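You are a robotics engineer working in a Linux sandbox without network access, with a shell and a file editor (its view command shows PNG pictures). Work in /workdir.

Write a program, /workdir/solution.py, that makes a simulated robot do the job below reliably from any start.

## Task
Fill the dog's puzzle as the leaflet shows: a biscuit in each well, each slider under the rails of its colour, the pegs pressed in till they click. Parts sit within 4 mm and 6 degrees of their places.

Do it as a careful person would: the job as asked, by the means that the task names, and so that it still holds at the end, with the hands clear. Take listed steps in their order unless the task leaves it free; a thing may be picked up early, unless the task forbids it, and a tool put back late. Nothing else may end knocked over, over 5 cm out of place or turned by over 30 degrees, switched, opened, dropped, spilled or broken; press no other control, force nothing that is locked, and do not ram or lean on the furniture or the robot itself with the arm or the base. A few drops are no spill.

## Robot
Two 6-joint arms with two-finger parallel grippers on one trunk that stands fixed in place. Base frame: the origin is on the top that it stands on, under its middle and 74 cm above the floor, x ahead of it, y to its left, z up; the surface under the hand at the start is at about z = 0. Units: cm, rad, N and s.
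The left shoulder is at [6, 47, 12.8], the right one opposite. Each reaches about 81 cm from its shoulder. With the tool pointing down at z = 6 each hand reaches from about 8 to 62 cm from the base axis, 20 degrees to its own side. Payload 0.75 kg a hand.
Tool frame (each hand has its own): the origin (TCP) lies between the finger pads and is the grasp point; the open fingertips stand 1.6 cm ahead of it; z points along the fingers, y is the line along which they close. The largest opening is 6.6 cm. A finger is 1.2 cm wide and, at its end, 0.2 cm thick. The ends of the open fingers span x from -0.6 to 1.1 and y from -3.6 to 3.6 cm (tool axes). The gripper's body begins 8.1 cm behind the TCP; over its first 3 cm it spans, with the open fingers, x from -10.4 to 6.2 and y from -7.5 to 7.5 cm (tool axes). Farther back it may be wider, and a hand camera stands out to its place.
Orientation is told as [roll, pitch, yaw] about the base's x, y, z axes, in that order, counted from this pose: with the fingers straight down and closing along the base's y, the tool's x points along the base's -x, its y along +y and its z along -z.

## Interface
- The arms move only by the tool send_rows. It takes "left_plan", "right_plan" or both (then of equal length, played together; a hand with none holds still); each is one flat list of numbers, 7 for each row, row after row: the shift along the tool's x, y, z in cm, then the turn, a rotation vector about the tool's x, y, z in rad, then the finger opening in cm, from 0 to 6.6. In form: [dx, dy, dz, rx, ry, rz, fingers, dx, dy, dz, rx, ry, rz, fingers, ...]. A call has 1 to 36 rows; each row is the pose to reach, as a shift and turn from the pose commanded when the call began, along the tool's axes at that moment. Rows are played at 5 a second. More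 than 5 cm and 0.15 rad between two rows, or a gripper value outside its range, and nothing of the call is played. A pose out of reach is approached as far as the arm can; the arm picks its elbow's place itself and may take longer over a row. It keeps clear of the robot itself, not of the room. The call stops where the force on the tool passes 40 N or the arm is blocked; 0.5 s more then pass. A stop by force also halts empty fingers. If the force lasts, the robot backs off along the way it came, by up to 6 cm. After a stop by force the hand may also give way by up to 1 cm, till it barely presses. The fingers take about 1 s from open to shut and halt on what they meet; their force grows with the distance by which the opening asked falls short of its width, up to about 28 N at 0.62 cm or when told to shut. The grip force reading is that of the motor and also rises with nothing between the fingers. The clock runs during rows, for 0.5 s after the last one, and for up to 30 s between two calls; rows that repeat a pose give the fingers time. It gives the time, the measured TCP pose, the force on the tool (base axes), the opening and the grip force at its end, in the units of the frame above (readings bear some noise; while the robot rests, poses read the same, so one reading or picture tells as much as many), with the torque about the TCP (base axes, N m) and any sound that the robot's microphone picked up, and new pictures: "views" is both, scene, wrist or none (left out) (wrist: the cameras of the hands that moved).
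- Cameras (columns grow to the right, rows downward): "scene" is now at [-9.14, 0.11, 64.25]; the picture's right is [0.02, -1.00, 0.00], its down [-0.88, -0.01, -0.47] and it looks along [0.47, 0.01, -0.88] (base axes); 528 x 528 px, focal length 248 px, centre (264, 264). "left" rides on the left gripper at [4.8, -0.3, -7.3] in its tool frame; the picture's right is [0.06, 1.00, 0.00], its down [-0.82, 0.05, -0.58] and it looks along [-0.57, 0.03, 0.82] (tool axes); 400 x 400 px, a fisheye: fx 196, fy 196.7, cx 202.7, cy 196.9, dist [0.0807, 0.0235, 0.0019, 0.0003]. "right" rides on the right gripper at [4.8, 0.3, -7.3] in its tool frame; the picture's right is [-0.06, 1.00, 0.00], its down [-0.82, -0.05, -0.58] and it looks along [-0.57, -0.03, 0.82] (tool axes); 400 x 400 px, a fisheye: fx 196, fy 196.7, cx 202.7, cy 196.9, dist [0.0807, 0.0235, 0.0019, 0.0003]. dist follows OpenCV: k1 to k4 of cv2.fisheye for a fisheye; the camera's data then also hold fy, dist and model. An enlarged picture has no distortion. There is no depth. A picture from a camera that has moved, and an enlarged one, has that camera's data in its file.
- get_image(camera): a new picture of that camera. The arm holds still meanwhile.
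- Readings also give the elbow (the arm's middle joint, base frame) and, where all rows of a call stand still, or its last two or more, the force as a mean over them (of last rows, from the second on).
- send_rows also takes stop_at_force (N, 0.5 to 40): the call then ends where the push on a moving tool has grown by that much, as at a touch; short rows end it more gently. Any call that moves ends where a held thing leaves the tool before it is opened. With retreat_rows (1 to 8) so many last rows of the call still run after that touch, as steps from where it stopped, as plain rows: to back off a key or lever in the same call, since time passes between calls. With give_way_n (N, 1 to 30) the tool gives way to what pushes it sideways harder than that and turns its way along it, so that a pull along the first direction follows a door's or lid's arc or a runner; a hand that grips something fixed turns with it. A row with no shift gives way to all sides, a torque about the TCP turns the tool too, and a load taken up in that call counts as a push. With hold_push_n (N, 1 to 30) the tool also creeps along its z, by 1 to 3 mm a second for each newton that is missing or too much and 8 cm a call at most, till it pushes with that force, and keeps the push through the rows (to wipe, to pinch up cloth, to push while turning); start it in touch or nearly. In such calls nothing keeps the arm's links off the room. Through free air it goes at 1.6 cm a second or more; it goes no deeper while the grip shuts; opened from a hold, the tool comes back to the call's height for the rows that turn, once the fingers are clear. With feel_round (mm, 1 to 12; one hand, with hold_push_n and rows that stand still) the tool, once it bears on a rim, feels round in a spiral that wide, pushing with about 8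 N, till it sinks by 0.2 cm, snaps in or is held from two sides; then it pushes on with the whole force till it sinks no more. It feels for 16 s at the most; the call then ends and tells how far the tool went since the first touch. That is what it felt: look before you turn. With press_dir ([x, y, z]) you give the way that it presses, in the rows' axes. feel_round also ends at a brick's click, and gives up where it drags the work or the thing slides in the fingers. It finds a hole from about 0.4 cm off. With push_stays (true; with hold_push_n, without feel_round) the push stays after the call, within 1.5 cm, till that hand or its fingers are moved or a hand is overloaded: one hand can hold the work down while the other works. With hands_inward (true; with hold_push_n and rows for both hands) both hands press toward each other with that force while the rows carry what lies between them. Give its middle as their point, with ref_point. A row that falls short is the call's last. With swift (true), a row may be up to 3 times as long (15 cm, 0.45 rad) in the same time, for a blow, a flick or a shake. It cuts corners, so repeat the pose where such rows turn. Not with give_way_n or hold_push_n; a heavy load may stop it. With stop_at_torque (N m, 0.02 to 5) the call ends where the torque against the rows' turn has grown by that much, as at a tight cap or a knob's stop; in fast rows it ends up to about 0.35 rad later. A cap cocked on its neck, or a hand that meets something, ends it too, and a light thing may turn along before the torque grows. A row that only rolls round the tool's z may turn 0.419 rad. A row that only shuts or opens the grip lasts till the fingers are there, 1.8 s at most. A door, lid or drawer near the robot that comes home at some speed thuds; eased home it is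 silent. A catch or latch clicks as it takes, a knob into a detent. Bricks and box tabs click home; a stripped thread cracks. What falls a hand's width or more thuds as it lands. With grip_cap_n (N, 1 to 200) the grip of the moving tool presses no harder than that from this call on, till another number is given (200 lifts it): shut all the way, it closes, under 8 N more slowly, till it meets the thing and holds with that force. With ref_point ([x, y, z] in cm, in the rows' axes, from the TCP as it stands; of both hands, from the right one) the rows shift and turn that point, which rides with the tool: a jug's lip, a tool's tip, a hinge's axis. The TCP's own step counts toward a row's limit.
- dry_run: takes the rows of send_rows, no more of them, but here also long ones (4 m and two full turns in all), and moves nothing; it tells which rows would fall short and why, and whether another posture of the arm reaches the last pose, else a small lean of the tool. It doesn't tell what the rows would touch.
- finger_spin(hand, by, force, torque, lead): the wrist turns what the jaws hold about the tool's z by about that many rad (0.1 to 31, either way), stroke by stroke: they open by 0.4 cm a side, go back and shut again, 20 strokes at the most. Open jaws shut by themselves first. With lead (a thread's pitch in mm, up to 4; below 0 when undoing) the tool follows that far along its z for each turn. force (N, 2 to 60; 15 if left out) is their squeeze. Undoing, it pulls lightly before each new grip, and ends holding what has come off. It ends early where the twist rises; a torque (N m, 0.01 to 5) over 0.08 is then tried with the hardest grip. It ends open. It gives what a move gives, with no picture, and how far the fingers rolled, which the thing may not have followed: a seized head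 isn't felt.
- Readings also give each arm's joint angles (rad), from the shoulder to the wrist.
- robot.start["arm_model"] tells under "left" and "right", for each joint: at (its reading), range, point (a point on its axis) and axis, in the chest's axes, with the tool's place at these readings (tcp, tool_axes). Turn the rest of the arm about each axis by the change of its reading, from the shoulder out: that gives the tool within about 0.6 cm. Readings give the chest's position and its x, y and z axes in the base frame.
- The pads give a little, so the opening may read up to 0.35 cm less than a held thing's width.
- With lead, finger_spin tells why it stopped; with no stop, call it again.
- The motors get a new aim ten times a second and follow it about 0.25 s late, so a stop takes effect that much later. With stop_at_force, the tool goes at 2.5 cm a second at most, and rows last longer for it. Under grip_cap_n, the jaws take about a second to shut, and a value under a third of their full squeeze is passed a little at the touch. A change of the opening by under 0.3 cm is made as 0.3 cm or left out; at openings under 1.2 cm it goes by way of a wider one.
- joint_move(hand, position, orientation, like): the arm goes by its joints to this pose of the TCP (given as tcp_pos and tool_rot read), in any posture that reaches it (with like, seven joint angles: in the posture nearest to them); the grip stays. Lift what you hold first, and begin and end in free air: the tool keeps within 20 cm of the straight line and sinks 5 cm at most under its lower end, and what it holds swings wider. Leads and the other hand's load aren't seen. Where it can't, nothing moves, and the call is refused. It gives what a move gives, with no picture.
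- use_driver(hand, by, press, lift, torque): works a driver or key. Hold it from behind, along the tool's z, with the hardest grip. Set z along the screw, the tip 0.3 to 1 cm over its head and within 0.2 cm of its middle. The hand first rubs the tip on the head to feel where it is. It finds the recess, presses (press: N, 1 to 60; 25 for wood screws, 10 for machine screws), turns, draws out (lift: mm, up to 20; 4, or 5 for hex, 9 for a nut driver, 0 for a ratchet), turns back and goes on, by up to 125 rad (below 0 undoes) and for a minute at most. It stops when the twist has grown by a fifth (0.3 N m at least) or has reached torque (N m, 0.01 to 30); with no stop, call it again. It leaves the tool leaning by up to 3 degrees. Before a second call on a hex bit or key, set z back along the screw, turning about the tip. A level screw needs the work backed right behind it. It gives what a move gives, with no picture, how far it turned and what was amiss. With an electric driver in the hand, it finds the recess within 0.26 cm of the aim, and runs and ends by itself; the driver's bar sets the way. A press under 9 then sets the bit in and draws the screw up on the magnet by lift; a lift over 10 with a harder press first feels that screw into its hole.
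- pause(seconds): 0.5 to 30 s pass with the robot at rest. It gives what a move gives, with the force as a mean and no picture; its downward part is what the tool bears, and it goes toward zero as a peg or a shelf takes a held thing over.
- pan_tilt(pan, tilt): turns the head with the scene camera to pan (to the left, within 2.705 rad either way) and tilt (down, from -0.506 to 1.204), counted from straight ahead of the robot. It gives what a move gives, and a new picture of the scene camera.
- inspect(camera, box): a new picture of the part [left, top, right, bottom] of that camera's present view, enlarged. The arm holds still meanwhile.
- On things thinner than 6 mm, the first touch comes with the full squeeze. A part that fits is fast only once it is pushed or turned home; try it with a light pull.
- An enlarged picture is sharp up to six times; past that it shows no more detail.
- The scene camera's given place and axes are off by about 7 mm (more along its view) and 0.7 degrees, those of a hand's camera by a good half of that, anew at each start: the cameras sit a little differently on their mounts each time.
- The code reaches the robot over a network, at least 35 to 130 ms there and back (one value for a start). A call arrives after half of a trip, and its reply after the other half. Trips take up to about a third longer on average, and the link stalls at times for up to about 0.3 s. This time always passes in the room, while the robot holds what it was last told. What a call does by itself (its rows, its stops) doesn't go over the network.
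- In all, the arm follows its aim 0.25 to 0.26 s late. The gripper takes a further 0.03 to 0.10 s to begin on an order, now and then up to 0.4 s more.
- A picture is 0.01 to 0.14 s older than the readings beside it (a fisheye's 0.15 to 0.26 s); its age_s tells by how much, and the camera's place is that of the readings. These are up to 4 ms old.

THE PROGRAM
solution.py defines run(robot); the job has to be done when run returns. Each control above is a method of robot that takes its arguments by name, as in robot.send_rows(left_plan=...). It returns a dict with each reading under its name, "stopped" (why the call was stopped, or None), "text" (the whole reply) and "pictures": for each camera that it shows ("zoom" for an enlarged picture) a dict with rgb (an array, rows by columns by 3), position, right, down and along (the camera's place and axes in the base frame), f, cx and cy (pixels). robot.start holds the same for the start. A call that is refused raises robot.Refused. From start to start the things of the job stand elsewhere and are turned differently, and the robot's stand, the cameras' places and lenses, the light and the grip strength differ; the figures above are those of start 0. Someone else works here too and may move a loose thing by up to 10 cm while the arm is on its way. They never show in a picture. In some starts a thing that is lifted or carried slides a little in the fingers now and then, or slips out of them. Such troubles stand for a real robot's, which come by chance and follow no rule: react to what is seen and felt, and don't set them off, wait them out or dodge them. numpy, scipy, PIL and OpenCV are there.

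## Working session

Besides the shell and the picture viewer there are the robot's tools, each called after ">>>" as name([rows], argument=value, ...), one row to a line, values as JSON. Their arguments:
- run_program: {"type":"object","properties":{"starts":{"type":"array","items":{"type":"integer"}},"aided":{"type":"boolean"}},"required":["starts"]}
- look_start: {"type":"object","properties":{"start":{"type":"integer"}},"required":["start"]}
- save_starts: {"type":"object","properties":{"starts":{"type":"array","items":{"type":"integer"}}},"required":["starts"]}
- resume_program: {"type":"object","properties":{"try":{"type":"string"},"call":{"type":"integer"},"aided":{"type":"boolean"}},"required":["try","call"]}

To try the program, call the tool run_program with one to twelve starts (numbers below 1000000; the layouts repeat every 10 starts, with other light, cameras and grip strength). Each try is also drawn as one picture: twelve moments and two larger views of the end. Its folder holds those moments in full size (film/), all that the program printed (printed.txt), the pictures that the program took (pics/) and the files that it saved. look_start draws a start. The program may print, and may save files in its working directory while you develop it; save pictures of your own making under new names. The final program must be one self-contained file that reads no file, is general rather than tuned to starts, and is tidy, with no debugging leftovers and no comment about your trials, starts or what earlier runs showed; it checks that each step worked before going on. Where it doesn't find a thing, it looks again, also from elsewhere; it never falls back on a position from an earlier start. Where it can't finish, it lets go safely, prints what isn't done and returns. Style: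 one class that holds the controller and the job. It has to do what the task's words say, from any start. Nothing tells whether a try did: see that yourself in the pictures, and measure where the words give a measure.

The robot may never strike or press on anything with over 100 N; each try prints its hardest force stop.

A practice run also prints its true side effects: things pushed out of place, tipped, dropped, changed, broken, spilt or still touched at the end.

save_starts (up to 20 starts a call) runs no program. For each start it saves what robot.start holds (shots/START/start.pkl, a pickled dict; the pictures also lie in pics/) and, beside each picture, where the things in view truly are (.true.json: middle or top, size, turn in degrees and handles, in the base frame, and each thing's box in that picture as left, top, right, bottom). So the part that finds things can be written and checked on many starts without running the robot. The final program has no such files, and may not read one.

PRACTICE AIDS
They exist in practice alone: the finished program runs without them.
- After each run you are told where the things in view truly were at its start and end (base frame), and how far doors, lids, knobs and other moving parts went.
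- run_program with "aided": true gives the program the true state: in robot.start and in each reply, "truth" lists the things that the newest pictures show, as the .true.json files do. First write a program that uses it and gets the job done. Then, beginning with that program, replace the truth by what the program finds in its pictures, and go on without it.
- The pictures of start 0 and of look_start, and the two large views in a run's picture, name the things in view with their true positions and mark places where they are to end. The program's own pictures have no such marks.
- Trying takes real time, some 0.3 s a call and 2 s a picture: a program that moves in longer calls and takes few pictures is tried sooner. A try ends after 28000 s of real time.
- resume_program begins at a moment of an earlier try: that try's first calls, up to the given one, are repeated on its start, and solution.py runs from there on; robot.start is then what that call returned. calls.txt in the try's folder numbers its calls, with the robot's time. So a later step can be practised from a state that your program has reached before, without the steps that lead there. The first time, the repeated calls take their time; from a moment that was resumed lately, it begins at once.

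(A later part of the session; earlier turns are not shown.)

```bash
cd /workdir; cat dev/devrun.py dev/load.py dev/viz.py dev/mont.py dev/build.sh
```

```text
import pickle, traceback, time, os
np.set_printoptions(precision=2, suppress=True, linewidth=220)
LOG = open('log.txt', 'w', buffering=1)
def say(*a): print(*a, file=LOG)
class Spy:
    def __init__(s, robot): s.r = robot; s.start = robot.start; s.Refused = robot.Refused; s.n = 0; s.truth = robot.start.get('truth'); s.t = 0; s.calls = []; s.pics = 0
    def __getattr__(s, name):
        def call(**k):
            r = getattr(s.r, name)(**k); s.n += 1; s.t = r.get('t', s.t); s.pics += len(r.get('pictures') or {})
            if r.get('pictures') and r.get('truth'): s.truth = r['truth']
            extra = {a: b for a, b in r.items() if not a.startswith(('left', 'right', 'chest', 'head')) and a not in ('t', 'text', 'pictures', 'truth', 'taken') and b}
            if extra: say(f'  #{s.n} t={s.t} {name}', extra)
            s.calls.append((name, k, {a: b for a, b in r.items() if a not in ('pictures', 'truth')}))
            return r
        return call
class Dev(PuzzleFiller):
    k = 0
    def rel(s, pose):
        p = inv(s.board.pose) @ pose
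        return f'{p[:3,3]} yaw {np.degrees(wrap(yaw_of(p)-np.pi/2,np.pi)):.1f} lean {np.degrees(p[:2,2]).round(1)}'
    def true_rel(s, kind, pose):
        T = s.robot.truth or []
        bd = [t for t in T if 'dog' in t['name']]
        if bd: s.tb = flat(*bd[0]['centre'][:2], 0, np.radians(bd[0]['yaw'] + 90))
        c = [t for t in T if kind in t['name'] and 'board' not in t['name']]
        if not c or not hasattr(s, 'tb'): return ''
        want = apply(inv(s.board.pose), apply(pose, (0, 0, dict(biscuit=.65, slider=1.5, peg=2.6)[kind])))
        t = min(c, key=lambda t: norm(apply(inv(s.tb), t['centre']) - want)); p = apply(inv(s.tb), t['centre'])
        return f" | est-true {want-p} zspan {t['foot_top_z']} tyaw {np.degrees(wrap(np.radians(t['yaw'])-yaw_of(s.tb)-np.pi/2,np.pi)):.1f}"
    def photo(s, arm):
        s.raw = super().photo(arm); return s.raw
    def look(s, arm, target=None, **kw):
        before = s.tool(arm); t0 = time.process_time()
        state = pickle.dumps(dict(arm=arm, board=s.board, parts=s.parts, target=target, bays=s.bays))
        out = super().look(arm, target, **kw); s.k += 1
        picture, found, near, riders = s.last_look; g = gap(s.tool(arm), before)
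        msg = f'look {s.k} #{s.robot.n} {arm.side} corr {g[:3]} {np.degrees(g[3:]).round(1)} all {found.share@found.expected/max(1,found.expected.sum()):.2f}/{found.expected.sum():.0f} tgt {out if out is None else round(float(out),2)}'
        if arm.load:
            w = s.tool(arm) @ arm.load.pose; msg += f' | load {arm.load.share:.2f} w={arm.width} in hand {arm.load.pose[:3,3]} at {s.rel(w)}' + s.true_rel(arm.load.kind, w)
        elif target is not None and target is not s.board: msg += f' | {target.kind} at {s.rel(target.pose)}' + s.true_rel(target.kind, target.pose)
        say(msg)
        items = [thing(i.shape, p) for i, p in zip(near, found.poses)]
        if arm.load: items.append(thing(arm.load.shape, found.camera @ inv(arm.mount) @ arm.load.pose))
        rim = outline(picture, found.camera, items, riding(found.camera, riders[:1]))
        im = cv2.resize((255 * (picture['colours'].clip(0, 255) / 255.) ** .7).astype('uint8'), None, fx=1.5, fy=1.5, interpolation=cv2.INTER_CUBIC)
        if len(rim.pixel):
            e, pl = find_edges(picture, rim, 2.5)
            for (u, v), ok in zip(rim.pixel, pl > .25): cv2.circle(im, (int(((u + .5) * 1.5 - .5) * 16), int(((v + .5) * 1.5 - .5) * 16)), 10, (0, 255, 0) if ok else (255, 0, 255), -1, cv2.LINE_AA, 4)
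        cv2.putText(im, str(s.k), (5, 20), 0, .7, (255, 255, 255), 2)
        cv2.imwrite(f'look{s.k:03d}.jpg', im[..., ::-1])
        with open(f'look{s.k:03d}.pkl', 'wb') as f: pickle.dump(dict(raw=s.raw, state=state, truth=s.robot.truth), f)
        return out
    def overview(s, *a):
        p = super().overview(*a); s.k += 1; cv2.imwrite(f'view{s.k:03d}.png', p['rgb'][..., ::-1])
        with open(f'view{s.k:03d}.pkl', 'wb') as f: pickle.dump(dict(raw={a: b for a, b in p.items() if a not in ('maps', 'colours')}, state=pickle.dumps(dict(board=s.board, parts=s.parts, bays=s.bays, scene_camera=s.scene_camera)), truth=s.robot.truth), f)
        return p
    def survey(s, *a):
        super().survey(*a); say(f'survey {s.k} #{s.robot.n} board', s.board.pose[:2, 3], round(np.degrees(yaw_of(s.board.pose)), 1), ' | '.join(f"{p.kind[0]}{p.paint if p.paint<4 else ''} {getattr(p,'score',0):.2f} {apply(inv(s.board.pose),p.pose[:3,3]).round(1)}{'' if p.pose[2,2]>.9 else ' lying'}" for p in s.parts))
    def settle(s, arm, goal, tolerance):
        n = s.robot.n; m = super().settle(arm, goal, tolerance); say(f'  settle {s.robot.n-n} left {m[:3]} {np.degrees(m[3:]).round(1)}'); return m
    def move(s, arm, *goals, **kw):
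        super().move(arm, *goals, **kw); m = gap(s.tool(arm), goals[-1])
        say(f'  move #{s.robot.n} {arm.side[0]} {"T" if kw.get("touching") else ""} to {apply(inv(s.board.pose), goals[-1][:3,3]) if s.board else ""} off {m[:3]} {np.degrees(m[3:]).round(1)} F {arm.force.round(0)} lag {(s.lag(arm)*1000).round(0)}')
    def grip(s, arm, *a):
        super().grip(arm, *a); say(f'  grip {a} -> {arm.width} {s.reply[arm.side+"_gripper_force"]}')
    def press(s, arm, force, *a):
        out = super().press(arm, force, *a); say(f'  press {force} -> {s.rel(s.tool(arm) @ (arm.load.pose if arm.load else np.eye(4)))} F {arm.force.round(1)} w {arm.width} lag {(s.lag(arm)*1000).round(0)}'); return out
    def pick(s, arm, part, *a):
        say(f'== pick {part.kind} t={s.robot.t} #{s.robot.n}', np.round(a, 2)); return super().pick(arm, part, *a)
def run(robot):
    spy = Spy(robot); t0 = time.time()
    try: Dev(spy).run()
    except Exception: say(traceback.format_exc()); print(traceback.format_exc()[-300:])
    say('end', spy.n, 'calls', spy.pics, 'pictures', spy.t, 's; real', round(time.time() - t0), 'cpu', round(time.process_time()))
    pickle.dump(spy.calls, open('calls.pkl', 'wb'))
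import sys,json,pickle,time,glob; sys.path.insert(0,'dev')
for f in 'p1_geom p2_shapes p3_vision p4_arm p5_job'.split(): exec(compile(open(f'dev/{f}.py').read(),f'dev/{f}.py','exec'))
from viz import *
np.set_printoptions(precision=2,suppress=True,linewidth=200)
NS=SimpleNamespace
PAL=np.array([(255,0,0),(255,255,0),(0,0,255),(0,255,0),(140,70,20),(70,90,120),(255,160,200),(255,255,255),(0,0,0),(170,170,120)],float)
def classes(pic): return np.einsum('khw,kc->hwc',pic['maps'],PAL).clip(0,255).astype('uint8')
import cv2, numpy as np
def draw(pic,pts,scale=2,gamma=.8,segs=None):
    im=cv2.resize((255*(pic['rgb']/255.)**gamma).astype('uint8'),None,fx=scale,fy=scale,interpolation=cv2.INTER_CUBIC)
    for P,c in pts:
        for u,v in P:
            if abs(u)<5000 and abs(v)<5000: cv2.circle(im,(int(round(((u+.5)*scale-.5)*16)),int(round(((v+.5)*scale-.5)*16))),12,c,-1,cv2.LINE_AA,4)
    return im
def save(ims,path,cols=2):
    from PIL import Image
    h=max(i.shape[0] for i in ims); w=max(i.shape[1] for i in ims)
    M=np.zeros((h*((len(ims)+cols-1)//cols),w*cols,3),'uint8')
    for k,i in enumerate(ims): M[k//cols*h:k//cols*h+i.shape[0],k%cols*w:k%cols*w+i.shape[1]]=i
    Image.fromarray(M).save(path)
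import sys
from PIL import Image, ImageDraw
def mont(files,out,cols=4,size=400):
    rows=(len(files)+cols-1)//cols
    M=Image.new('RGB',(cols*size,rows*size))
    for i,f in enumerate(files):
        im=Image.open(f).convert('RGB') if isinstance(f,str) else Image.fromarray(f)
        k=size/max(im.size); im=im.resize((int(im.width*k),int(im.height*k)),Image.LANCZOS)
        if isinstance(f,str): ImageDraw.Draw(im).text((3,3),f.split('/')[-1],fill=(255,0,255))
        M.paste(im,((i%cols)*size,(i//cols)*size))
    M.save(out)
if __name__=='__main__':
    mont(sys.argv[4:],sys.argv[1],int(sys.argv[2]),int(sys.argv[3]))
#!/bin/bash
cd /workdir
cat dev/p1_geom.py dev/p2_shapes.py dev/p3_vision.py dev/p4_arm.py dev/p5_job.py > solution.py
for f in "$@"; do cat dev/$f.py >> solution.py; done
python -m py_compile solution.py && wc -l solution.py
```

```bash
cd /workdir; ls runs/010_start0 | head -30; ls runs/010_start0/film; sed -n 1,94p runs/010_start0/log.txt | cut -c1-230; python dev/mont.py /tmp/m.png 4 480 runs/010_start0/look0{04,05,06,07,08,29,31,32,33,43,57,60}.jpg
```

```text
calls.pkl
calls.txt
film
film.png
log.txt
look002.jpg
look002.pkl
look003.jpg
look003.pkl
look004.jpg
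look004.pkl
look005.jpg
look005.pkl
look006.jpg
look006.pkl
look007.jpg
look007.pkl
look008.jpg
look008.pkl
look009.jpg
look009.pkl
look010.jpg
look010.pkl
look011.jpg
look011.pkl
look012.jpg
look012.pkl
look013.jpg
look013.pkl
look014.jpg
00_0s.png
01_28s.png
02_52s.png
03_75s.png
04_97s.png
05_125s.png
06_154s.png
07_190s.png
08_240s.png
09_297s.png
10_370s.png
11_448s.png
  move #1 l  to  off [-0.16 -0.04  0.43] [-0.3 -1.4  0. ] F [ 4. -1.  2.] lag [-4. -3.  2.  5.  4. -4.]
  move #3 r  to  off [-0.04  0.01  0.37] [ 0.6 -1.4 -0.2] F [2. 1. 2.] lag [-0. -6.  2. -5.  2.  3.]
survey 1 #7 board [20.56 -0.93] 6.3 b 0.53 [ -3.6 -23.7   0.9] | b 0.52 [ -2.7 -18.9   0.9] | b 0.51 [ -4.4 -28.5   0.9] | b 0.50 [ -5.3 -33.3   0.9] | p 0.78 [  3.  -31.4   0.9] | p 0.78 [  4.4 -23.5   0.9] | p 0.71 [  9.4 -32.5 
  grip (6.6,) -> 6.6 0.1
  move #10 r  to [  0. -14.  16.] off [-0.14 -0.06 -0.19] [-0.4  0.1 -0.1] F [-2. -3. -1.] lag [ -1.  -1. -16.   5.   0. -10.]
look 2 #11 right corr [ 0.12  0.22 -0.04] [-0.1 -2.2  1.3] all 0.82/377 tgt 0.84
  move #12 r  to [ 0. -6. 10.] off [ 0.02 -0.09 -0.09] [-0.1  0.1  0.3] F [-2. -4.  0.] lag [  3.  -2. -16.   1.  -1.   1.]
look 3 #13 right corr [ 0.   -0.03  0.04] [-0.4 -0.1 -0.1] all 0.81/448 tgt 0.81
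== pick biscuit t=17.7 #13 [0. 0.]
  move #14 r  to [ -2.41 -18.93   7.1 ] off [ 0.   -0.06  0.03] [-0.1  0.1  0. ] F [-0.  0.  3.] lag [ 1. -1.  1.  0. -4.  6.]
look 4 #15 right corr [-0.07  0.02 -0.02] [ 0.1  0.2 -0. ] all 0.79/265 tgt 0.9 | biscuit at [ -2.7  -18.95   0.81] yaw 84.8 lean [0. 0.] | est-true [-0.12 -0.12 -0.14] zspan [0.9, 2.2] tyaw 85.0
  move #16 r  to [ -2.35 -18.99   4.81] off [-0.01 -0.01  0.08] [0.  0.1 0.2] F [0. 1. 2.] lag [ 2.  1.  2. -5. -6.  4.]
look 5 #17 right corr [-0.01 -0.07  0.1 ] [0.3 0.2 0. ] all 0.61/233 tgt 0.51 | biscuit at [ -2.67 -19.03   0.9 ] yaw 85.0 lean [0. 0.] | est-true [-0.09 -0.19 -0.05] zspan [0.9, 2.2] tyaw 85.0
  settle 1 left [-0.05  0.03  0.05] [-0.1  0.1 -0.2]
  move #19 r  to [ -2.32 -19.06   3.1 ] off [ 0.01 -0.08  0.02] [-0.1  0.  -0.2] F [0. 0. 2.] lag [ 4.  2. -2. -3. -3.  5.]
  settle 0 left [-0.01  0.08 -0.02] [ 0.1 -0.   0.2]
  grip (0.0, 6) -> 1.12 10.0
  move #21 r T to [ -2.43 -19.11   4.55] off [ 0.04  0.   -0.44] [-0.7  0.3 -0.1] F [-0.  0. -3.] lag [  2. -29. -11.  -2.   3.   0.]
  move #22 r  to [3.99 3.85 7.35] off [ 0.03 -0.09 -0.56] [-0.8  0.2 -0.1] F [ 0. -1.  1.] lag [  4. -11.   2.  -2.  -8.   1.]
look 6 #23 right corr [ 0.    0.06 -0.17] [ 0.   0.  -0.3] all 0.77/474 tgt 0.77 | load 0.70 w=1.12 in hand [ 0.21 -0.01  2.05] at [4.   3.62 4.58] yaw -0.4 lean [ 0.6 -0.1] | est-true [ 0.01  0.02 -0.07] zspan [4.7, 6.0] tyaw 0.0
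  move #24 r  to [3.98 3.85 6.34] off [-0.1   0.06 -0.22] [ 0.1  0.1 -0.1] F [1. 2. 2.] lag [  2. -13.  -3.  -4.   1.  -2.]
  settle 2 left [-0.05 -0.14 -0.05] [-0.1  0.1 -0. ]
look 7 #27 right corr [-0.01 -0.01 -0.02] [ 0.  -0.1  0. ] all 0.77/471 tgt 0.77 | load 0.66 w=1.12 in hand [ 0.21 -0.01  2.04] at [4.05 3.75 4.34] yaw -0.1 lean [ 0.1 -0.5] | est-true [ 0.04  0.04 -0.11] zspan [4.4, 5.8] tyaw 0.0
  move #28 r  to [3.96 3.86 5.83] off [ 0.07  0.08 -0.08] [ 0.2 -0.1  0.2] F [-0. -1.  0.] lag [ 3. -7. -4. -3.  0.  2.]
  settle 2 left [-0.01 -0.03  0.15] [-0.1 -0.1  0.2]
  move #31 r  to [3.96 3.86 3.33] off [0.06 0.03 0.06] [ 0.1 -0.1 -0.1] F [0. 1. 2.] lag [ 0. -6. -3. -4. -0.  1.]
  grip (1.6099999999999999,) -> 1.63 0.0
  move #33 r  to [4.06 3.85 7.79] off [-0.08 -0.33 -1.92] [-2.2  0.8 -0.3] F [ 0.  0. -2.] lag [  0. -51.  -9.  -1.   2.  -2.]
look 8 #34 right corr [ 0.   -0.01 -0.01] [ 0.1 -0.1  0.1] all 0.79/492 tgt 0.78
== pick biscuit t=46.1 #34 [0. 0.]
  move #35 r  to [ -3.16 -23.9    7.11] off [0.1  0.04 0.27] [ 0.3 -0.4  0.2] F [-1. -1.  1.] lag [ 0.  2. -0. -2. -4.  7.]
look 9 #36 right corr [ 0.02  0.05 -0.02] [-0.3  0.1  0.1] all 0.75/198 tgt 0.93 | biscuit at [ -3.56 -23.84   0.84] yaw 74.6 lean [0. 0.] | est-true [-0.16 -0.16 -0.11] zspan [0.9, 2.2] tyaw 75.0
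  move #37 r  to [ -3.22 -23.93   4.84] off [0.12 0.08 0.08] [-0.1 -0.1  0.2] F [0. 2. 2.] lag [ 0. -3.  5.  3. -7.  8.]
look 10 #38 right corr [ 0.   -0.02 -0.03] [-0.2  0.  -0.1] all 0.61/190 tgt 0.73 | biscuit at [ -3.58 -23.86   0.85] yaw 74.8 lean [0. 0.] | est-true [-0.18 -0.19 -0.1 ] zspan [0.9, 2.2] tyaw 75.0
  settle 1 left [-0.02 -0.08 -0.11] [-0.1  0.   0.1]
  move #40 r  to [ -3.24 -23.96   3.05] off [-0.04 -0.02  0.01] [0.1 0.  0.2] F [-1.  1.  3.] lag [ 0.  0.  2. -1. -3.  3.]
  settle 0 left [ 0.04  0.02 -0.01] [-0.1 -0.  -0.2]
  grip (0.0, 6) -> 1.14 6.4
  move #42 r T to [ -3.32 -24.04   4.45] off [-0.   -0.03  0.11] [ 0.2 -0.2 -0. ] F [ 0.  0. -3.] lag [  2. -24. -11.  -1.   4.   5.]
  move #43 r  to [-4.   3.9  7.3] off [ 0.03 -0.11 -0.37] [-0.6 -0.1 -0.1] F [1. 1. 1.] lag [ 2. -8.  3.  2. -7. -3.]
look 11 #44 right corr [-0.03  0.07 -0.  ] [ 0.2 -0.3  0. ] all 0.80/472 tgt 0.8 | load 0.62 w=1.14 in hand [ 0.26 -0.    2.05] at [-4.    3.58  4.88] yaw 0.1 lean [-0.3 -0.8] | est-true [-0.05  0.04 -0.07] zspan [5.0, 6.3] tyaw 0
  move #45 r  to [-4.01  3.92  6.34] off [-0.03 -0.12 -0.19] [-0.1 -0.  -0.3] F [-2. -6. -1.] lag [  1.  -5. -17.   2.   9.   1.]
  settle 0 left [0.03 0.12 0.19] [0.1 0.  0.3]
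look 12 #46 right corr [-0.02 -0.   -0.  ] [0.1 0.  0. ] all 0.79/472 tgt 0.79 | load 0.64 w=1.14 in hand [ 0.25 -0.    2.08] at [-4.06  3.49  4.08] yaw -0.2 lean [-0.1 -0. ] | est-true [-0.1   0.05 -0.17] zspan [4.2, 5.6] tyaw 0.
  move #47 r  to [-4.01  3.91  5.87] off [-0.    0.2   0.01] [0.5 0.1 0.2] F [-2. -2.  1.] lag [  0.  -6. -12.  -2.   2.   3.]
  settle 3 left [-0.04  0.04 -0.03] [0.3 0.2 0.2]
  move #51 r  to [-4.01  3.91  3.37] off [0.01 0.16 0.08] [ 0.1 -0.1  0.2] F [0. 1. 1.] lag [-1. -8.  2.  5. -6. -3.]
  grip (1.6099999999999999,) -> 1.65 0.0
  move #53 r  to [-4.    4.06  7.81] off [-0.1  -0.11 -0.76] [-0.9  0.5  0.1] F [ 0.  1. -2.] lag [  1. -47. -11.  -1.   2.   2.]
look 13 #54 right corr [ 0.02  0.04 -0.04] [-0.  -0.1 -0.1] all 0.81/496 tgt 0.81
== pick biscuit t=74.7 #54 [0. 0.]
  move #55 r  to [ -4.14 -28.72   7.11] off [0.05 0.14 0.2 ] [ 0.5 -0.4  0.1] F [ 0. -0.  3.] lag [-2.  0.  1.  1. -2. -0.]
look 14 #56 right corr [ 0.01 -0.03 -0.02] [-0.3  0.   0.1] all 0.65/154 tgt 0.72 | biscuit at [ -4.4  -28.73   0.83] yaw 85.1 lean [0. 0.] | est-true [-0.1  -0.23 -0.12] zspan [0.9, 2.2] tyaw 85.0
  move #57 r  to [ -4.05 -28.76   4.83] off [0.01 0.03 0.1 ] [ 0.2  0.1 -0. ] F [-0.  0.  2.] lag [ 2.  1.  3. -2. -6.  3.]
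look 15 #58 right corr [ 0.06 -0.04  0.02] [-0.1 -0.2 -0. ] all 0.56/153 tgt 0.69 | biscuit at [ -4.37 -28.76   0.86] yaw 85.1 lean [0. 0.] | est-true [-0.07 -0.25 -0.09] zspan [0.9, 2.2] tyaw 85.0
  settle 1 left [-0.01 -0.02 -0.13] [-0.2  0.  -0. ]
  move #60 r  to [ -4.02 -28.79   3.06] off [-0.06  0.03  0.  ] [ 0.2 -0.  -0.1] F [1. 0. 3.] lag [ 1.  0.  2. -3. -4.  2.]
  settle 0 left [ 0.06 -0.04 -0.  ] [-0.2  0.   0.1]
  grip (0.0, 6) -> 1.14 7.0
  move #62 r T to [ -4.1  -28.78   4.65] off [0.17 0.23 0.53] [ 1.1 -0.8 -0. ] F [ 0. -1. -3.] lag [  2. -21.  -9.  -2.   4.   3.]
  move #63 r  to [ 4.01 -3.33  7.48] off [-0.   -0.05 -0.27] [-0.2  0.2  0. ] F [1. 1. 2.] lag [ 3. -5.  1. -1. -4.  2.]
look 16 #64 right corr [0.01 0.08 0.04] [-0.   0.4  0. ] all 0.80/307 tgt 0.8 | load 0.68 w=1.14 in hand [ 0.25 -0.01  2.23] at [ 4.01 -3.55  5.02] yaw 0.3 lean [ 0.7 -0.7] | est-true [-0.03 -0.02 -0.13] zspan [5.1, 6.4] tyaw 0.0
  move #65 r  to [ 4.   -3.31  6.52] off [-0.04  0.01 -0.08] [-0.2  0.1  0.4] F [0. 0. 2.] lag [ 1. -7.  4. -1. -7.  8.]
  settle 0 left [ 0.04 -0.01  0.08] [ 0.2 -0.1 -0.4]
look 17 #66 right corr [ 0.    0.01 -0.01] [-0.  -0.1  0. ] all 0.79/309 tgt 0.79 | load 0.50 w=1.14 in hand [ 0.25 -0.01  2.23] at [ 3.96 -3.57  4.21] yaw 0.6 lean [-0.2  0.1] | est-true [-0.09 -0.03 -0.14] zspan [4.3, 5.7] tyaw 
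  move #67 r  to [ 4.01 -3.31  6.03] off [-0.08  0.03 -0.08] [-0.1 -0.1 -0.1] F [1. 1. 2.] lag [-2. -8.  3.  3. -6.  2.]
  settle 2 left [ 0.01 -0.06 -0.06] [0.  0.1 0.2]
  move #70 r  to [ 4.01 -3.31  3.53] off [ 0.1  -0.05  0.04] [ 0.  -0.  -0.1] F [1. 2. 1.] lag [-0. -6.  3.  2. -6. -2.]
  grip (1.6099999999999999,) -> 1.65 0.1
  move #72 r  to [ 4.07 -3.39  7.97] off [ 0.11  0.06 -0.12] [-0.  -0.2  0. ] F [-0. -0. -3.] lag [  1. -47.  -7.   3.   1.  -1.]
look 18 #73 right corr [-0.01 -0.02  0.01] [-0.   0.1 -0. ] all 0.78/338 tgt 0.78
== pick biscuit t=100.8 #73 [0. 0.]
  move #74 r  to [ -4.83 -33.7    7.11] off [-0.06  0.01  0.1 ] [ 0.3 -0.2 -0.3] F [ 0. -0.  2.] lag [-3.  3.  1. -0. -6. -0.]
look 19 #75 right corr [-0.01  0.01  0.04] [ 0.1  0.  -0. ] all 0.75/56 tgt 0.94 | biscuit at [ -5.19 -33.51   0.9 ] yaw 75.1 lean [0. 0.] | est-true [-0.07 -0.16 -0.05] zspan [0.9, 2.2] tyaw 75.0
  move #76 r  to [ -4.85 -33.6    4.9 ] off [0.04 0.02 0.01] [ 0.1  0.  -0.1] F [-0.  0.  1.] lag [ 3. -1.  3. -1. -5.  1.]
look 20 #77 right corr [0.02 0.   0.02] [-0. -0. -0.] all 0.61/57 tgt 0.73 | biscuit at [ -5.21 -33.5    0.91] yaw 75.1 lean [0. 0.] | est-true [-0.09 -0.15 -0.04] zspan [0.9, 2.2] tyaw 75.0
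  settle 1 left [-0.01 -0.1  -0.1 ] [-0.2  0.  -0.4]
  move #79 r  to [ -4.87 -33.59   3.11] off [-0.01 -0.01 -0.01] [ 0.1 -0.1  0.2] F [1. 0. 3.] lag [-0. -1.  2. -1. -3.  4.]
  settle 0 left [0.01 0.   0.01] [-0.1  0.1 -0.2]
  grip (0.0, 6) -> 1.12 9.6
  move #81 r T to [ -4.9  -33.62   4.65] off [0.18 0.14 0.37] [ 1.  -1.  -0.1] F [ 0. -1. -2.] lag [  3. -24.  -9.  -3.   4.   5.]
  move #82 r  to [-4.   -3.27  7.44] off [ 0.14 -0.09 -0.17] [-0.2  0.1 -0.1] F [0. 0. 2.] lag [ 5. -5.  2. -3. -4.  2.]
look 21 #83 right corr [-0.06  0.01 -0.  ] [ 0.  -0.3 -0.1] all 0.86/301 tgt 0.86 | load 0.74 w=1.12 in hand [ 0.29 -0.    2.2 ] at [-3.94 -3.65  5.07] yaw -0.0 lean [-0.1 -0.6] | est-true [-0.14  0.06 -0.08] zspan [5.2, 6.5] tyaw
  move #84 r  to [-4.01 -3.27  6.5 ] off [-0.03 -0.   -0.07] [ 0.  -0.1 -0. ] F [-1. -3. -0.] lag [  2.  -4. -11.  -0.  -0.   1.]
  settle 0 left [0.02 0.   0.07] [-0.   0.1  0. ]
look 22 #85 right corr [ 0.04 -0.    0.02] [-0.1  0.   0. ] all 0.82/307 tgt 0.82 | load 0.61 w=1.12 in hand [ 0.3 -0.   2.2] at [-3.97 -3.62  4.25] yaw 0.2 lean [-0.2  0.5] | est-true [-0.08  0.   -0.1 ] zspan [4.3, 5.7] tyaw 0.0
  move #86 r  to [-4.   -3.28  6.  ] off [ 0.08 -0.09 -0.08] [-0.5 -0.3  0.2] F [-1.  1.  2.] lag [-4. -7.  5.  9. -8.  1.]
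  settle 5 left [-0.04  0.03  0.04] [-0.1  0.1 -0.1]
  move #92 r  to [-4.   -3.28  3.5 ] off [-0.02  0.08  0.1 ] [ 0.2 -0.  -0.1] F [1. 1. 1.] lag [ 0. -5.  1.  5. -3.  0.]
  grip (1.6099999999999999,) -> 1.63 0.1
  move #94 r  to [-4.02 -3.22  8.02] off [-0.06 -0.1   0.1 ] [-0.3  0.3 -0.1] F [ 0. -0. -3.] lag [  0. -44.  -7.   2.  -4.  -1.]
look 23 #95 right corr [-0.06  0.01 -0.03] [ 0.2 -0.2  0. ] all 0.84/350 tgt 0.84
  move #96 r  to [ -3.11 -41.13  22.01] off [-0.25 -0.05  0.34] [ 0.6 -1.8  0.1] F [ 1.  1. -2.] lag [ -1. -12. -14.  -0.   6.   6.]
survey 24 #100 board [20.57 -0.93] 6.3 p 0.78 [  3.  -31.4   0.9] | p 0.77 [  4.4 -23.5   0.9] | p 0.70 [  9.4 -32.5   0.9] | p 0.66 [ 10.8 -24.6   0.9] | s0 0.90 [ 1.9 22.7  0.9] | s1 0.83 [ 3.  32.2  0.9] | s2 0.84 [10.8 21.7  0
```

View /tmp/m.png

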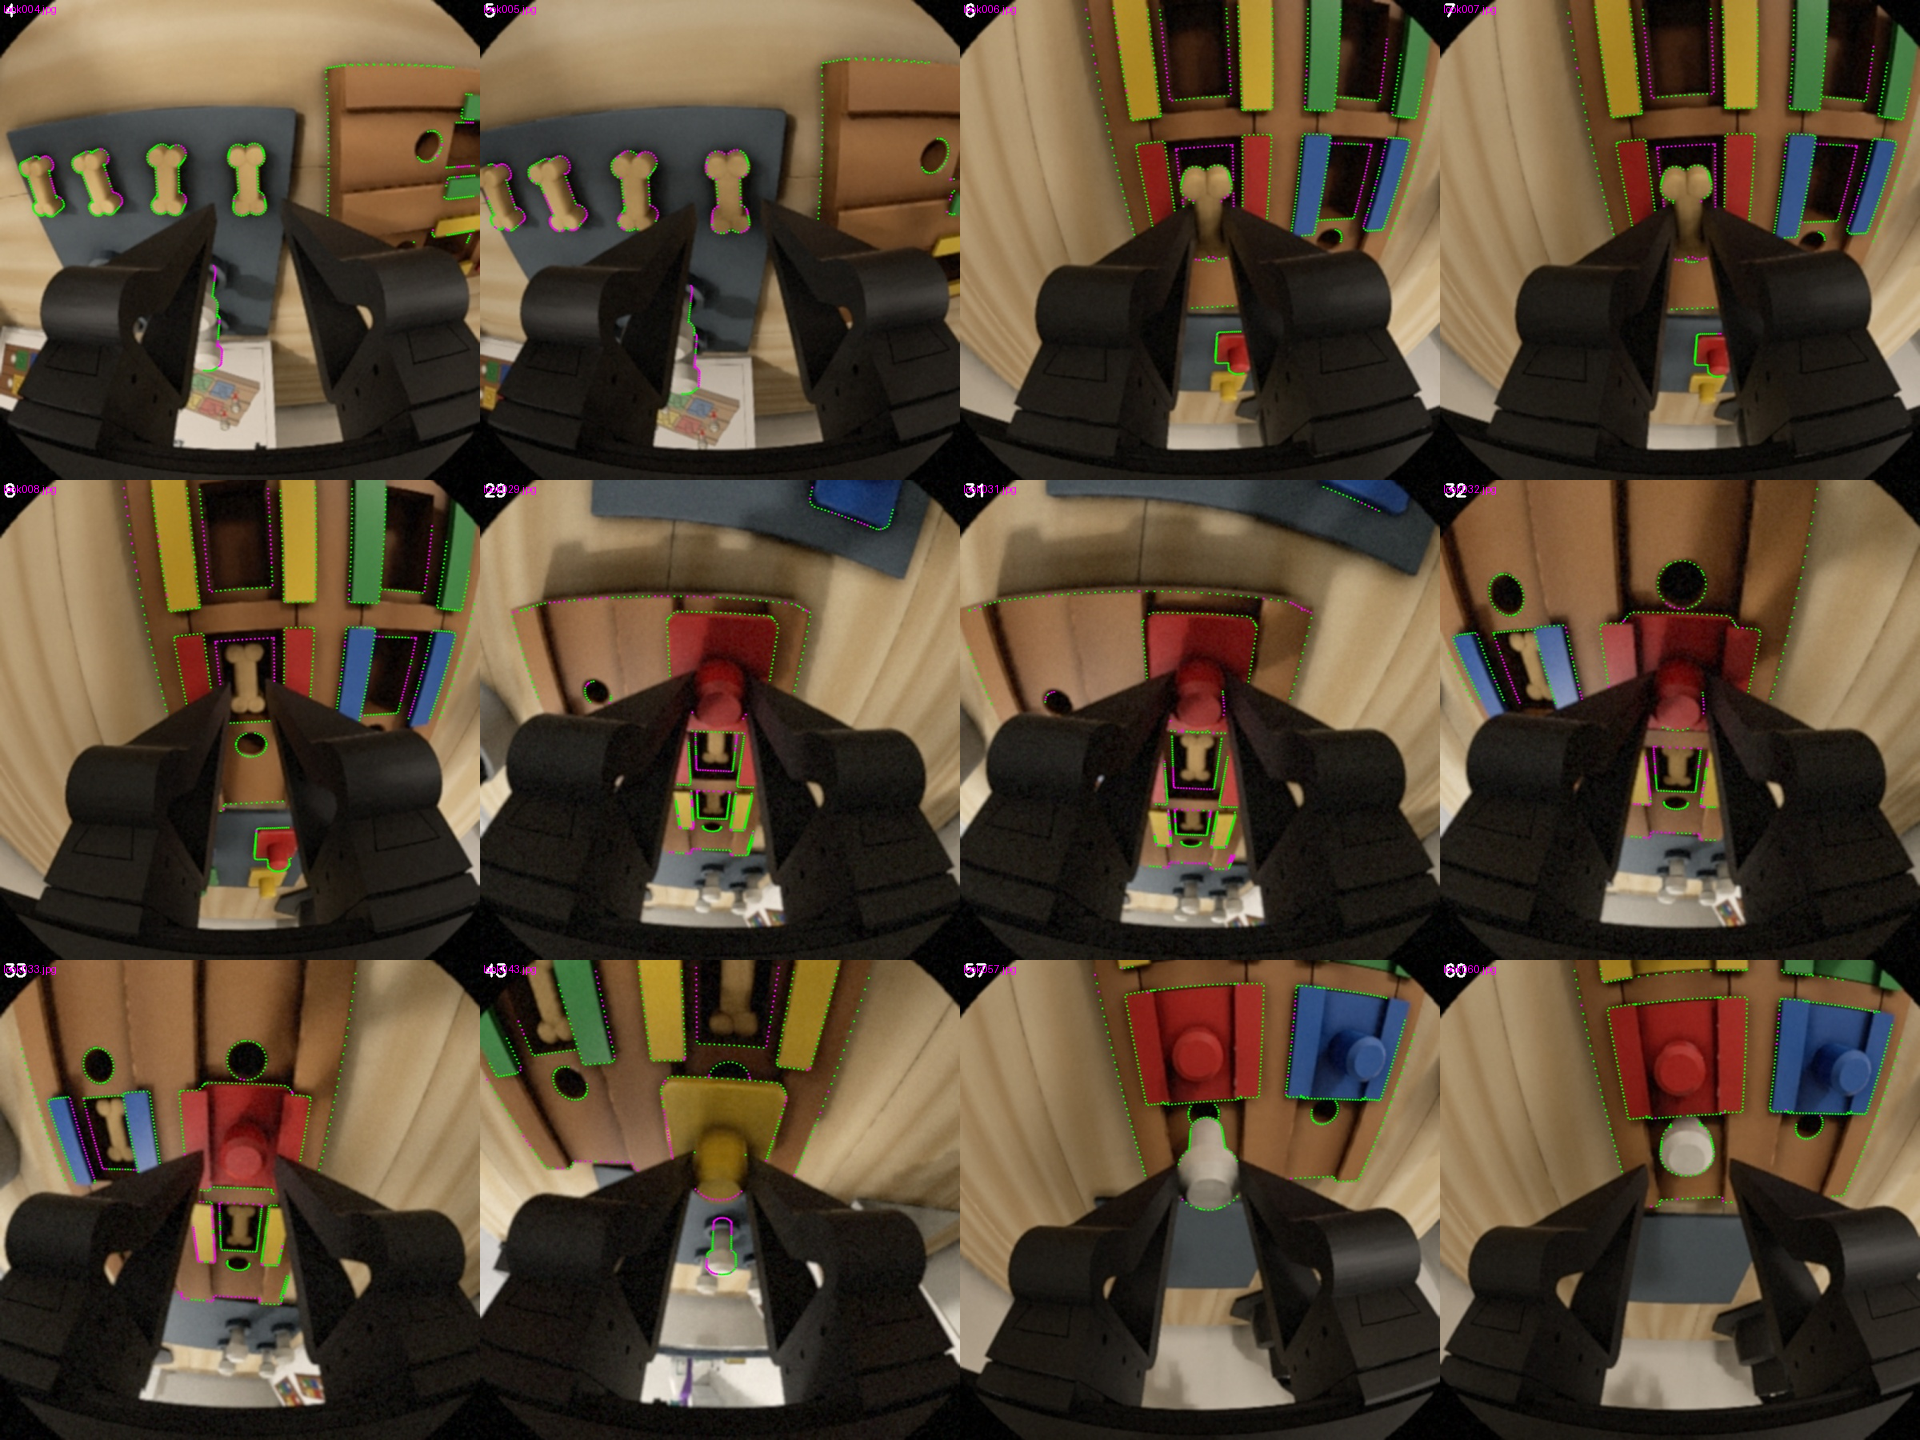

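View /workdir/start0/pics/000_scene.png

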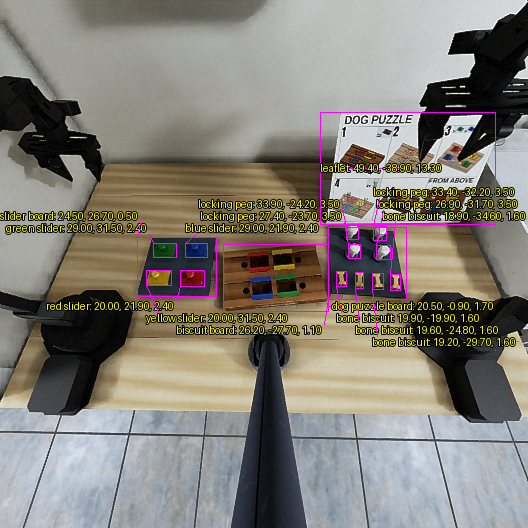

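```bash
cd /workdir; ls runs/002_start0/pics runs/003_start0/pics | head -40; ls runs/010_start0/ | grep -v look; sed -n 247,266p runs/010_start0/log.txt | cut -c1-230; cat runs/010_start0/printed.txt | head; python - <<'E'
import pickle
c=pickle.load(open('runs/010_start0/calls.pkl','rb'))
print(c[241][0], {k:v for k,v in c[241][2].items()})
E
```

```text
runs/002_start0/pics:
000_left.json
000_left.png
000_right.json
000_right.png
000_scene.json
000_scene.png
001_zoom.json
001_zoom.png
002_zoom.json
002_zoom.png
003_zoom.json
003_zoom.png
004_zoom.json
004_zoom.png
005_zoom.json
005_zoom.png
006_zoom.json
006_zoom.png
007_zoom.json
007_zoom.png
008_zoom.json
008_zoom.png
009_zoom.json
009_zoom.png
010_zoom.json
010_zoom.png
011_zoom.json
011_zoom.png
012_zoom.json
012_zoom.png
013_zoom.json
013_zoom.png

runs/003_start0/pics:
000_left.json
000_left.png
000_right.json
000_right.png
000_scene.json
calls.pkl
calls.txt
film
film.png
log.txt
pics
printed.txt
solution.py
view001.pkl
view001.png
view024.pkl
view024.png
view079.pkl
view079.png
  press 28 -> [4.03 7.49 0.66] yaw 0.0 lean [-1.   0.8] F [ 1.6  7.8 25. ] w 2.55 lag [ -1.  46.  27. -11.   4.  -3.]
  press 0 -> [4.04 7.47 0.65] yaw 0.0 lean [-1.   0.9] F [-1.5 -5.5  7.2] w 2.55 lag [-0. -1. -3.  1. -4. -1.]
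look 59 #247 right corr [0.04 0.01 0.01] [-0.1 -0.2 -0.2] all 0.90/236 tgt 0.89 | load 0.74 w=2.55 in hand [1.   0.01 5.01] at [4.06 7.43 0.78] yaw -0.4 lean [-1.1  2.2] | est-true [-0.02 -0.19  0.08] zspan [0.7, 5.9] tyaw 53.0
  grip (3.7,) -> 3.74 0.1
  move #249 r  to [3.96 7.74 9.88] off [-0.01 -0.08 -1.17] [-1.   0.4  0. ] F [-1.  0. -2.] lag [  0. -49. -14.  -1.   3.   4.]
look 60 #250 right corr [ 0.01  0.01 -0.02] [-0.   0.3  0.1] all 0.88/300 tgt 0.94 | peg at [4.08 7.45 0.76] yaw -1.2 lean [-1.1  2.2] | est-true [ 0.   -0.17  0.06] zspan [0.7, 5.9] tyaw 53.0
== pick peg t=327.4 #250 [0.6 0. ]
  move #251 r  to [ 10.99 -24.51  10.16] off [0.07 0.06 0.43] [ 0.4 -0.5  0.2] F [ 4.  2. -1.] lag [ -2. -33.   2.  -0.   3.   6.]
look 61 #252 right corr [-0.05 -0.02 -0.06] [-0.1  0.1 -0. ] all 0.73/144 tgt 0.9 | peg at [ 10.71 -24.71   0.85] yaw -62.0 lean [0. 0.] | est-true [-0.18 -0.14 -0.05] zspan [0.9, 6.1] tyaw -10.0
  move #253 r  to [ 10.98 -24.57   7.95] off [-0.01 -0.07  0.13] [ 0.1 -0.2 -0. ] F [2. 1. 2.] lag [-1. -1. -1.  1. -3.  4.]
look 62 #254 right corr [ 0.03 -0.    0.  ] [-0. -0. -0.] all 0.71/128 tgt 0.89 | peg at [ 10.73 -24.72   0.82] yaw -61.9 lean [0. 0.] | est-true [-0.16 -0.15 -0.08] zspan [0.9, 6.1] tyaw -10.0
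  settle 1 left [-0.01  0.09  0.  ] [ 0.1 -0.1 -0.1]
  move #256 r  to [ 11.   -24.58   6.12] off [0.02 0.06 0.1 ] [-0.1  0.  -0.1] F [-0.  1.  2.] lag [  0.  -4.   5.   3. -11.  -0.]
  settle 0 left [-0.01 -0.06 -0.1 ] [ 0.1 -0.   0.1]
  grip (0.0, 200) -> 2.55 28.3
  move #258 r T to [ 10.99 -24.55   7.66] off [0.02 0.03 0.1 ] [-0.  -0.  -0.1] F [ 1.  0. -4.] lag [  0. -36. -10.   3.  -1.  -3.]
  move #259 r  to [-4.    8.03  9.75] off [-0.06  0.03 -0.28] [-0.   0.1  0.2] F [-0.  2.  3.] lag [ 1. -5. -2.  1. -2. -0.]
look 63 #260 right corr [-0.01 -0.    0.01] [ 0.1 -0.5 -0.1] all 0.93/292 tgt 0.93 | load 0.84 w=2.55 in hand [0.27 0.   5.31] at [-4.05  7.81  4.17] yaw 0.1 lean [-0.3 -0.8] | est-true [-0.05  0.01  0.07] zspan [4.1, 9.4] tyaw 52
  move #261 r  to [-4.01  8.06  8.8 ] off [-0.04  0.03 -0.19] [-0.2 -0.   0.1] F [-2. -8. -2.] lag [ -3. -10. -10.   3.   2.   0.]
  settle 0 left [ 0.04 -0.01  0.19] [ 0.2  0.  -0.1]
send_rows {'stopped': None, 'text': "t: 316.4\nleft_tcp_pos: [21.88, 42.01, 21.87]\nleft_tool_rot: [0.003, 0.007, 0.599]\nleft_wrist_force: [-1.1, 1.3, -0.3]\nleft_mean force: [-0.6, 0.14, 0.23]\nleft_wrist_torque: [0.01, 0.05, -0.04]\nleft_opening: 3.17\nleft_gripper_force: 0.1\nleft_joint angles: [0.3, -0.642, 0.0, 2.164, 0.003, 1.625, 0.897]\nleft_elbow: [-6.6, 50.9, 40.41]\nright_tcp_pos: [23.69, 6.85, 6.16]\nright_tool_rot: [0.03, -0.14, 1.653]\nright_wrist_force: [-1.4, -2.5, 14.5]\nright_mean force: [0.2, 1.7, 16.05]\nright_wrist_torque: [0.28, -0.03, -0.03]\nright_opening: 2.53\nright_gripper_force: 27.8\nright_joint angles: [1.223, 0.749, 0.0, 0.983, 0.087, 1.297, -0.452]\nright_elbow: [14.39, -23.71, 30.71]\nright joints allow a turn about the tool's z of: [3.491, -2.618]\nchest position: [0.01, -0.01, 12.79]\nchest axes: [[1.0, 0.0, 0.0001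], [0.0, 1.0, 0.0], [-0.0001, 0.0, 1.0]]\nhead pan, tilt: [0.016, 1.077]\nheard: snap", 't': 316.4, 'left_tcp_pos': [21.88, 42.01, 21.87], 'left_tool_rot': [0.003, 0.007, 0.599], 'left_wrist_force': [-1.1, 1.3, -0.3], 'left_mean force': [-0.6, 0.14, 0.23], 'left_wrist_torque': [0.01, 0.05, -0.04], 'left_opening': 3.17, 'left_gripper_force': 0.1, 'left_joint angles': [0.3, -0.642, 0.0, 2.164, 0.003, 1.625, 0.897], 'left_elbow': [-6.6, 50.9, 40.41], 'right_tcp_pos': [23.69, 6.85, 6.16], 'right_tool_rot': [0.03, -0.14, 1.653], 'right_wrist_force': [-1.4, -2.5, 14.5], 'right_mean force': [0.2, 1.7, 16.05], 'right_wrist_torque': [0.28, -0.03, -0.03], 'right_opening': 2.53, 'right_gripper_force': 27.8, 'right_joint angles': [1.223, 0.749, 0.0, 0.983, 0.087, 1.297, -0.452], 'right_elbow': [14.39, -23.71, 30.71], "right joints allow a turn about the tool's z of": [3.491, -2.618], 'chest position': [0.01, -0.01, 12.79], 'chest axes': [[1.0, 0.0, 0.0001], [0.0, 1.0, 0.0], [-0.0001, 0.0, 1.0]], 'head pan, tilt': [0.016, 1.077], 'heard': 'snap'}
```

```bash
cd /workdir; python dev/mont.py /tmp/m.png 4 400 runs/002_start0/pics/00[1-9]_zoom.png runs/002_start0/pics/01[0-2]_zoom.png; cat runs/010_start0/pics/*true* 2>/dev/null | head -5; ls runs/010_start0/pics | head -8
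```

```text
000_left.json
000_left.png
000_right.json
000_right.png
000_scene.json
000_scene.png
006_zoom.json
006_zoom.png
```

View /tmp/m.png

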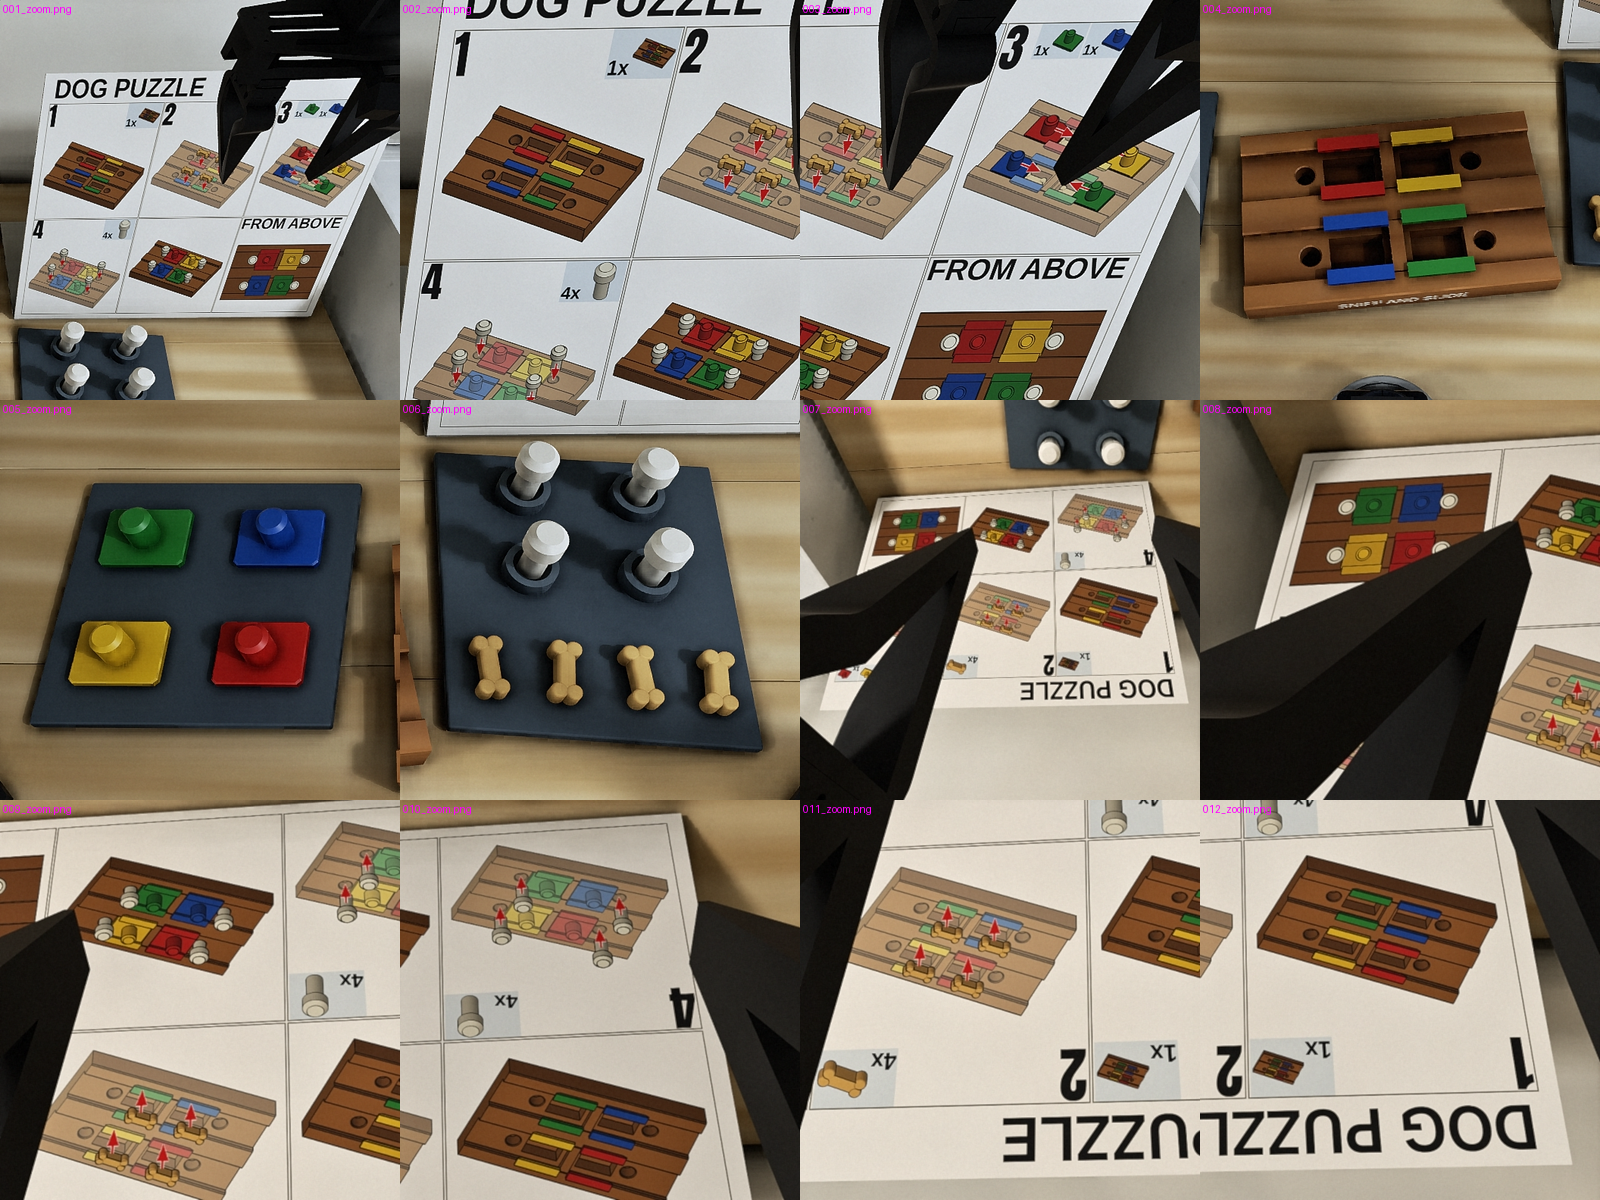

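View /workdir/runs/010_start0/view079.png

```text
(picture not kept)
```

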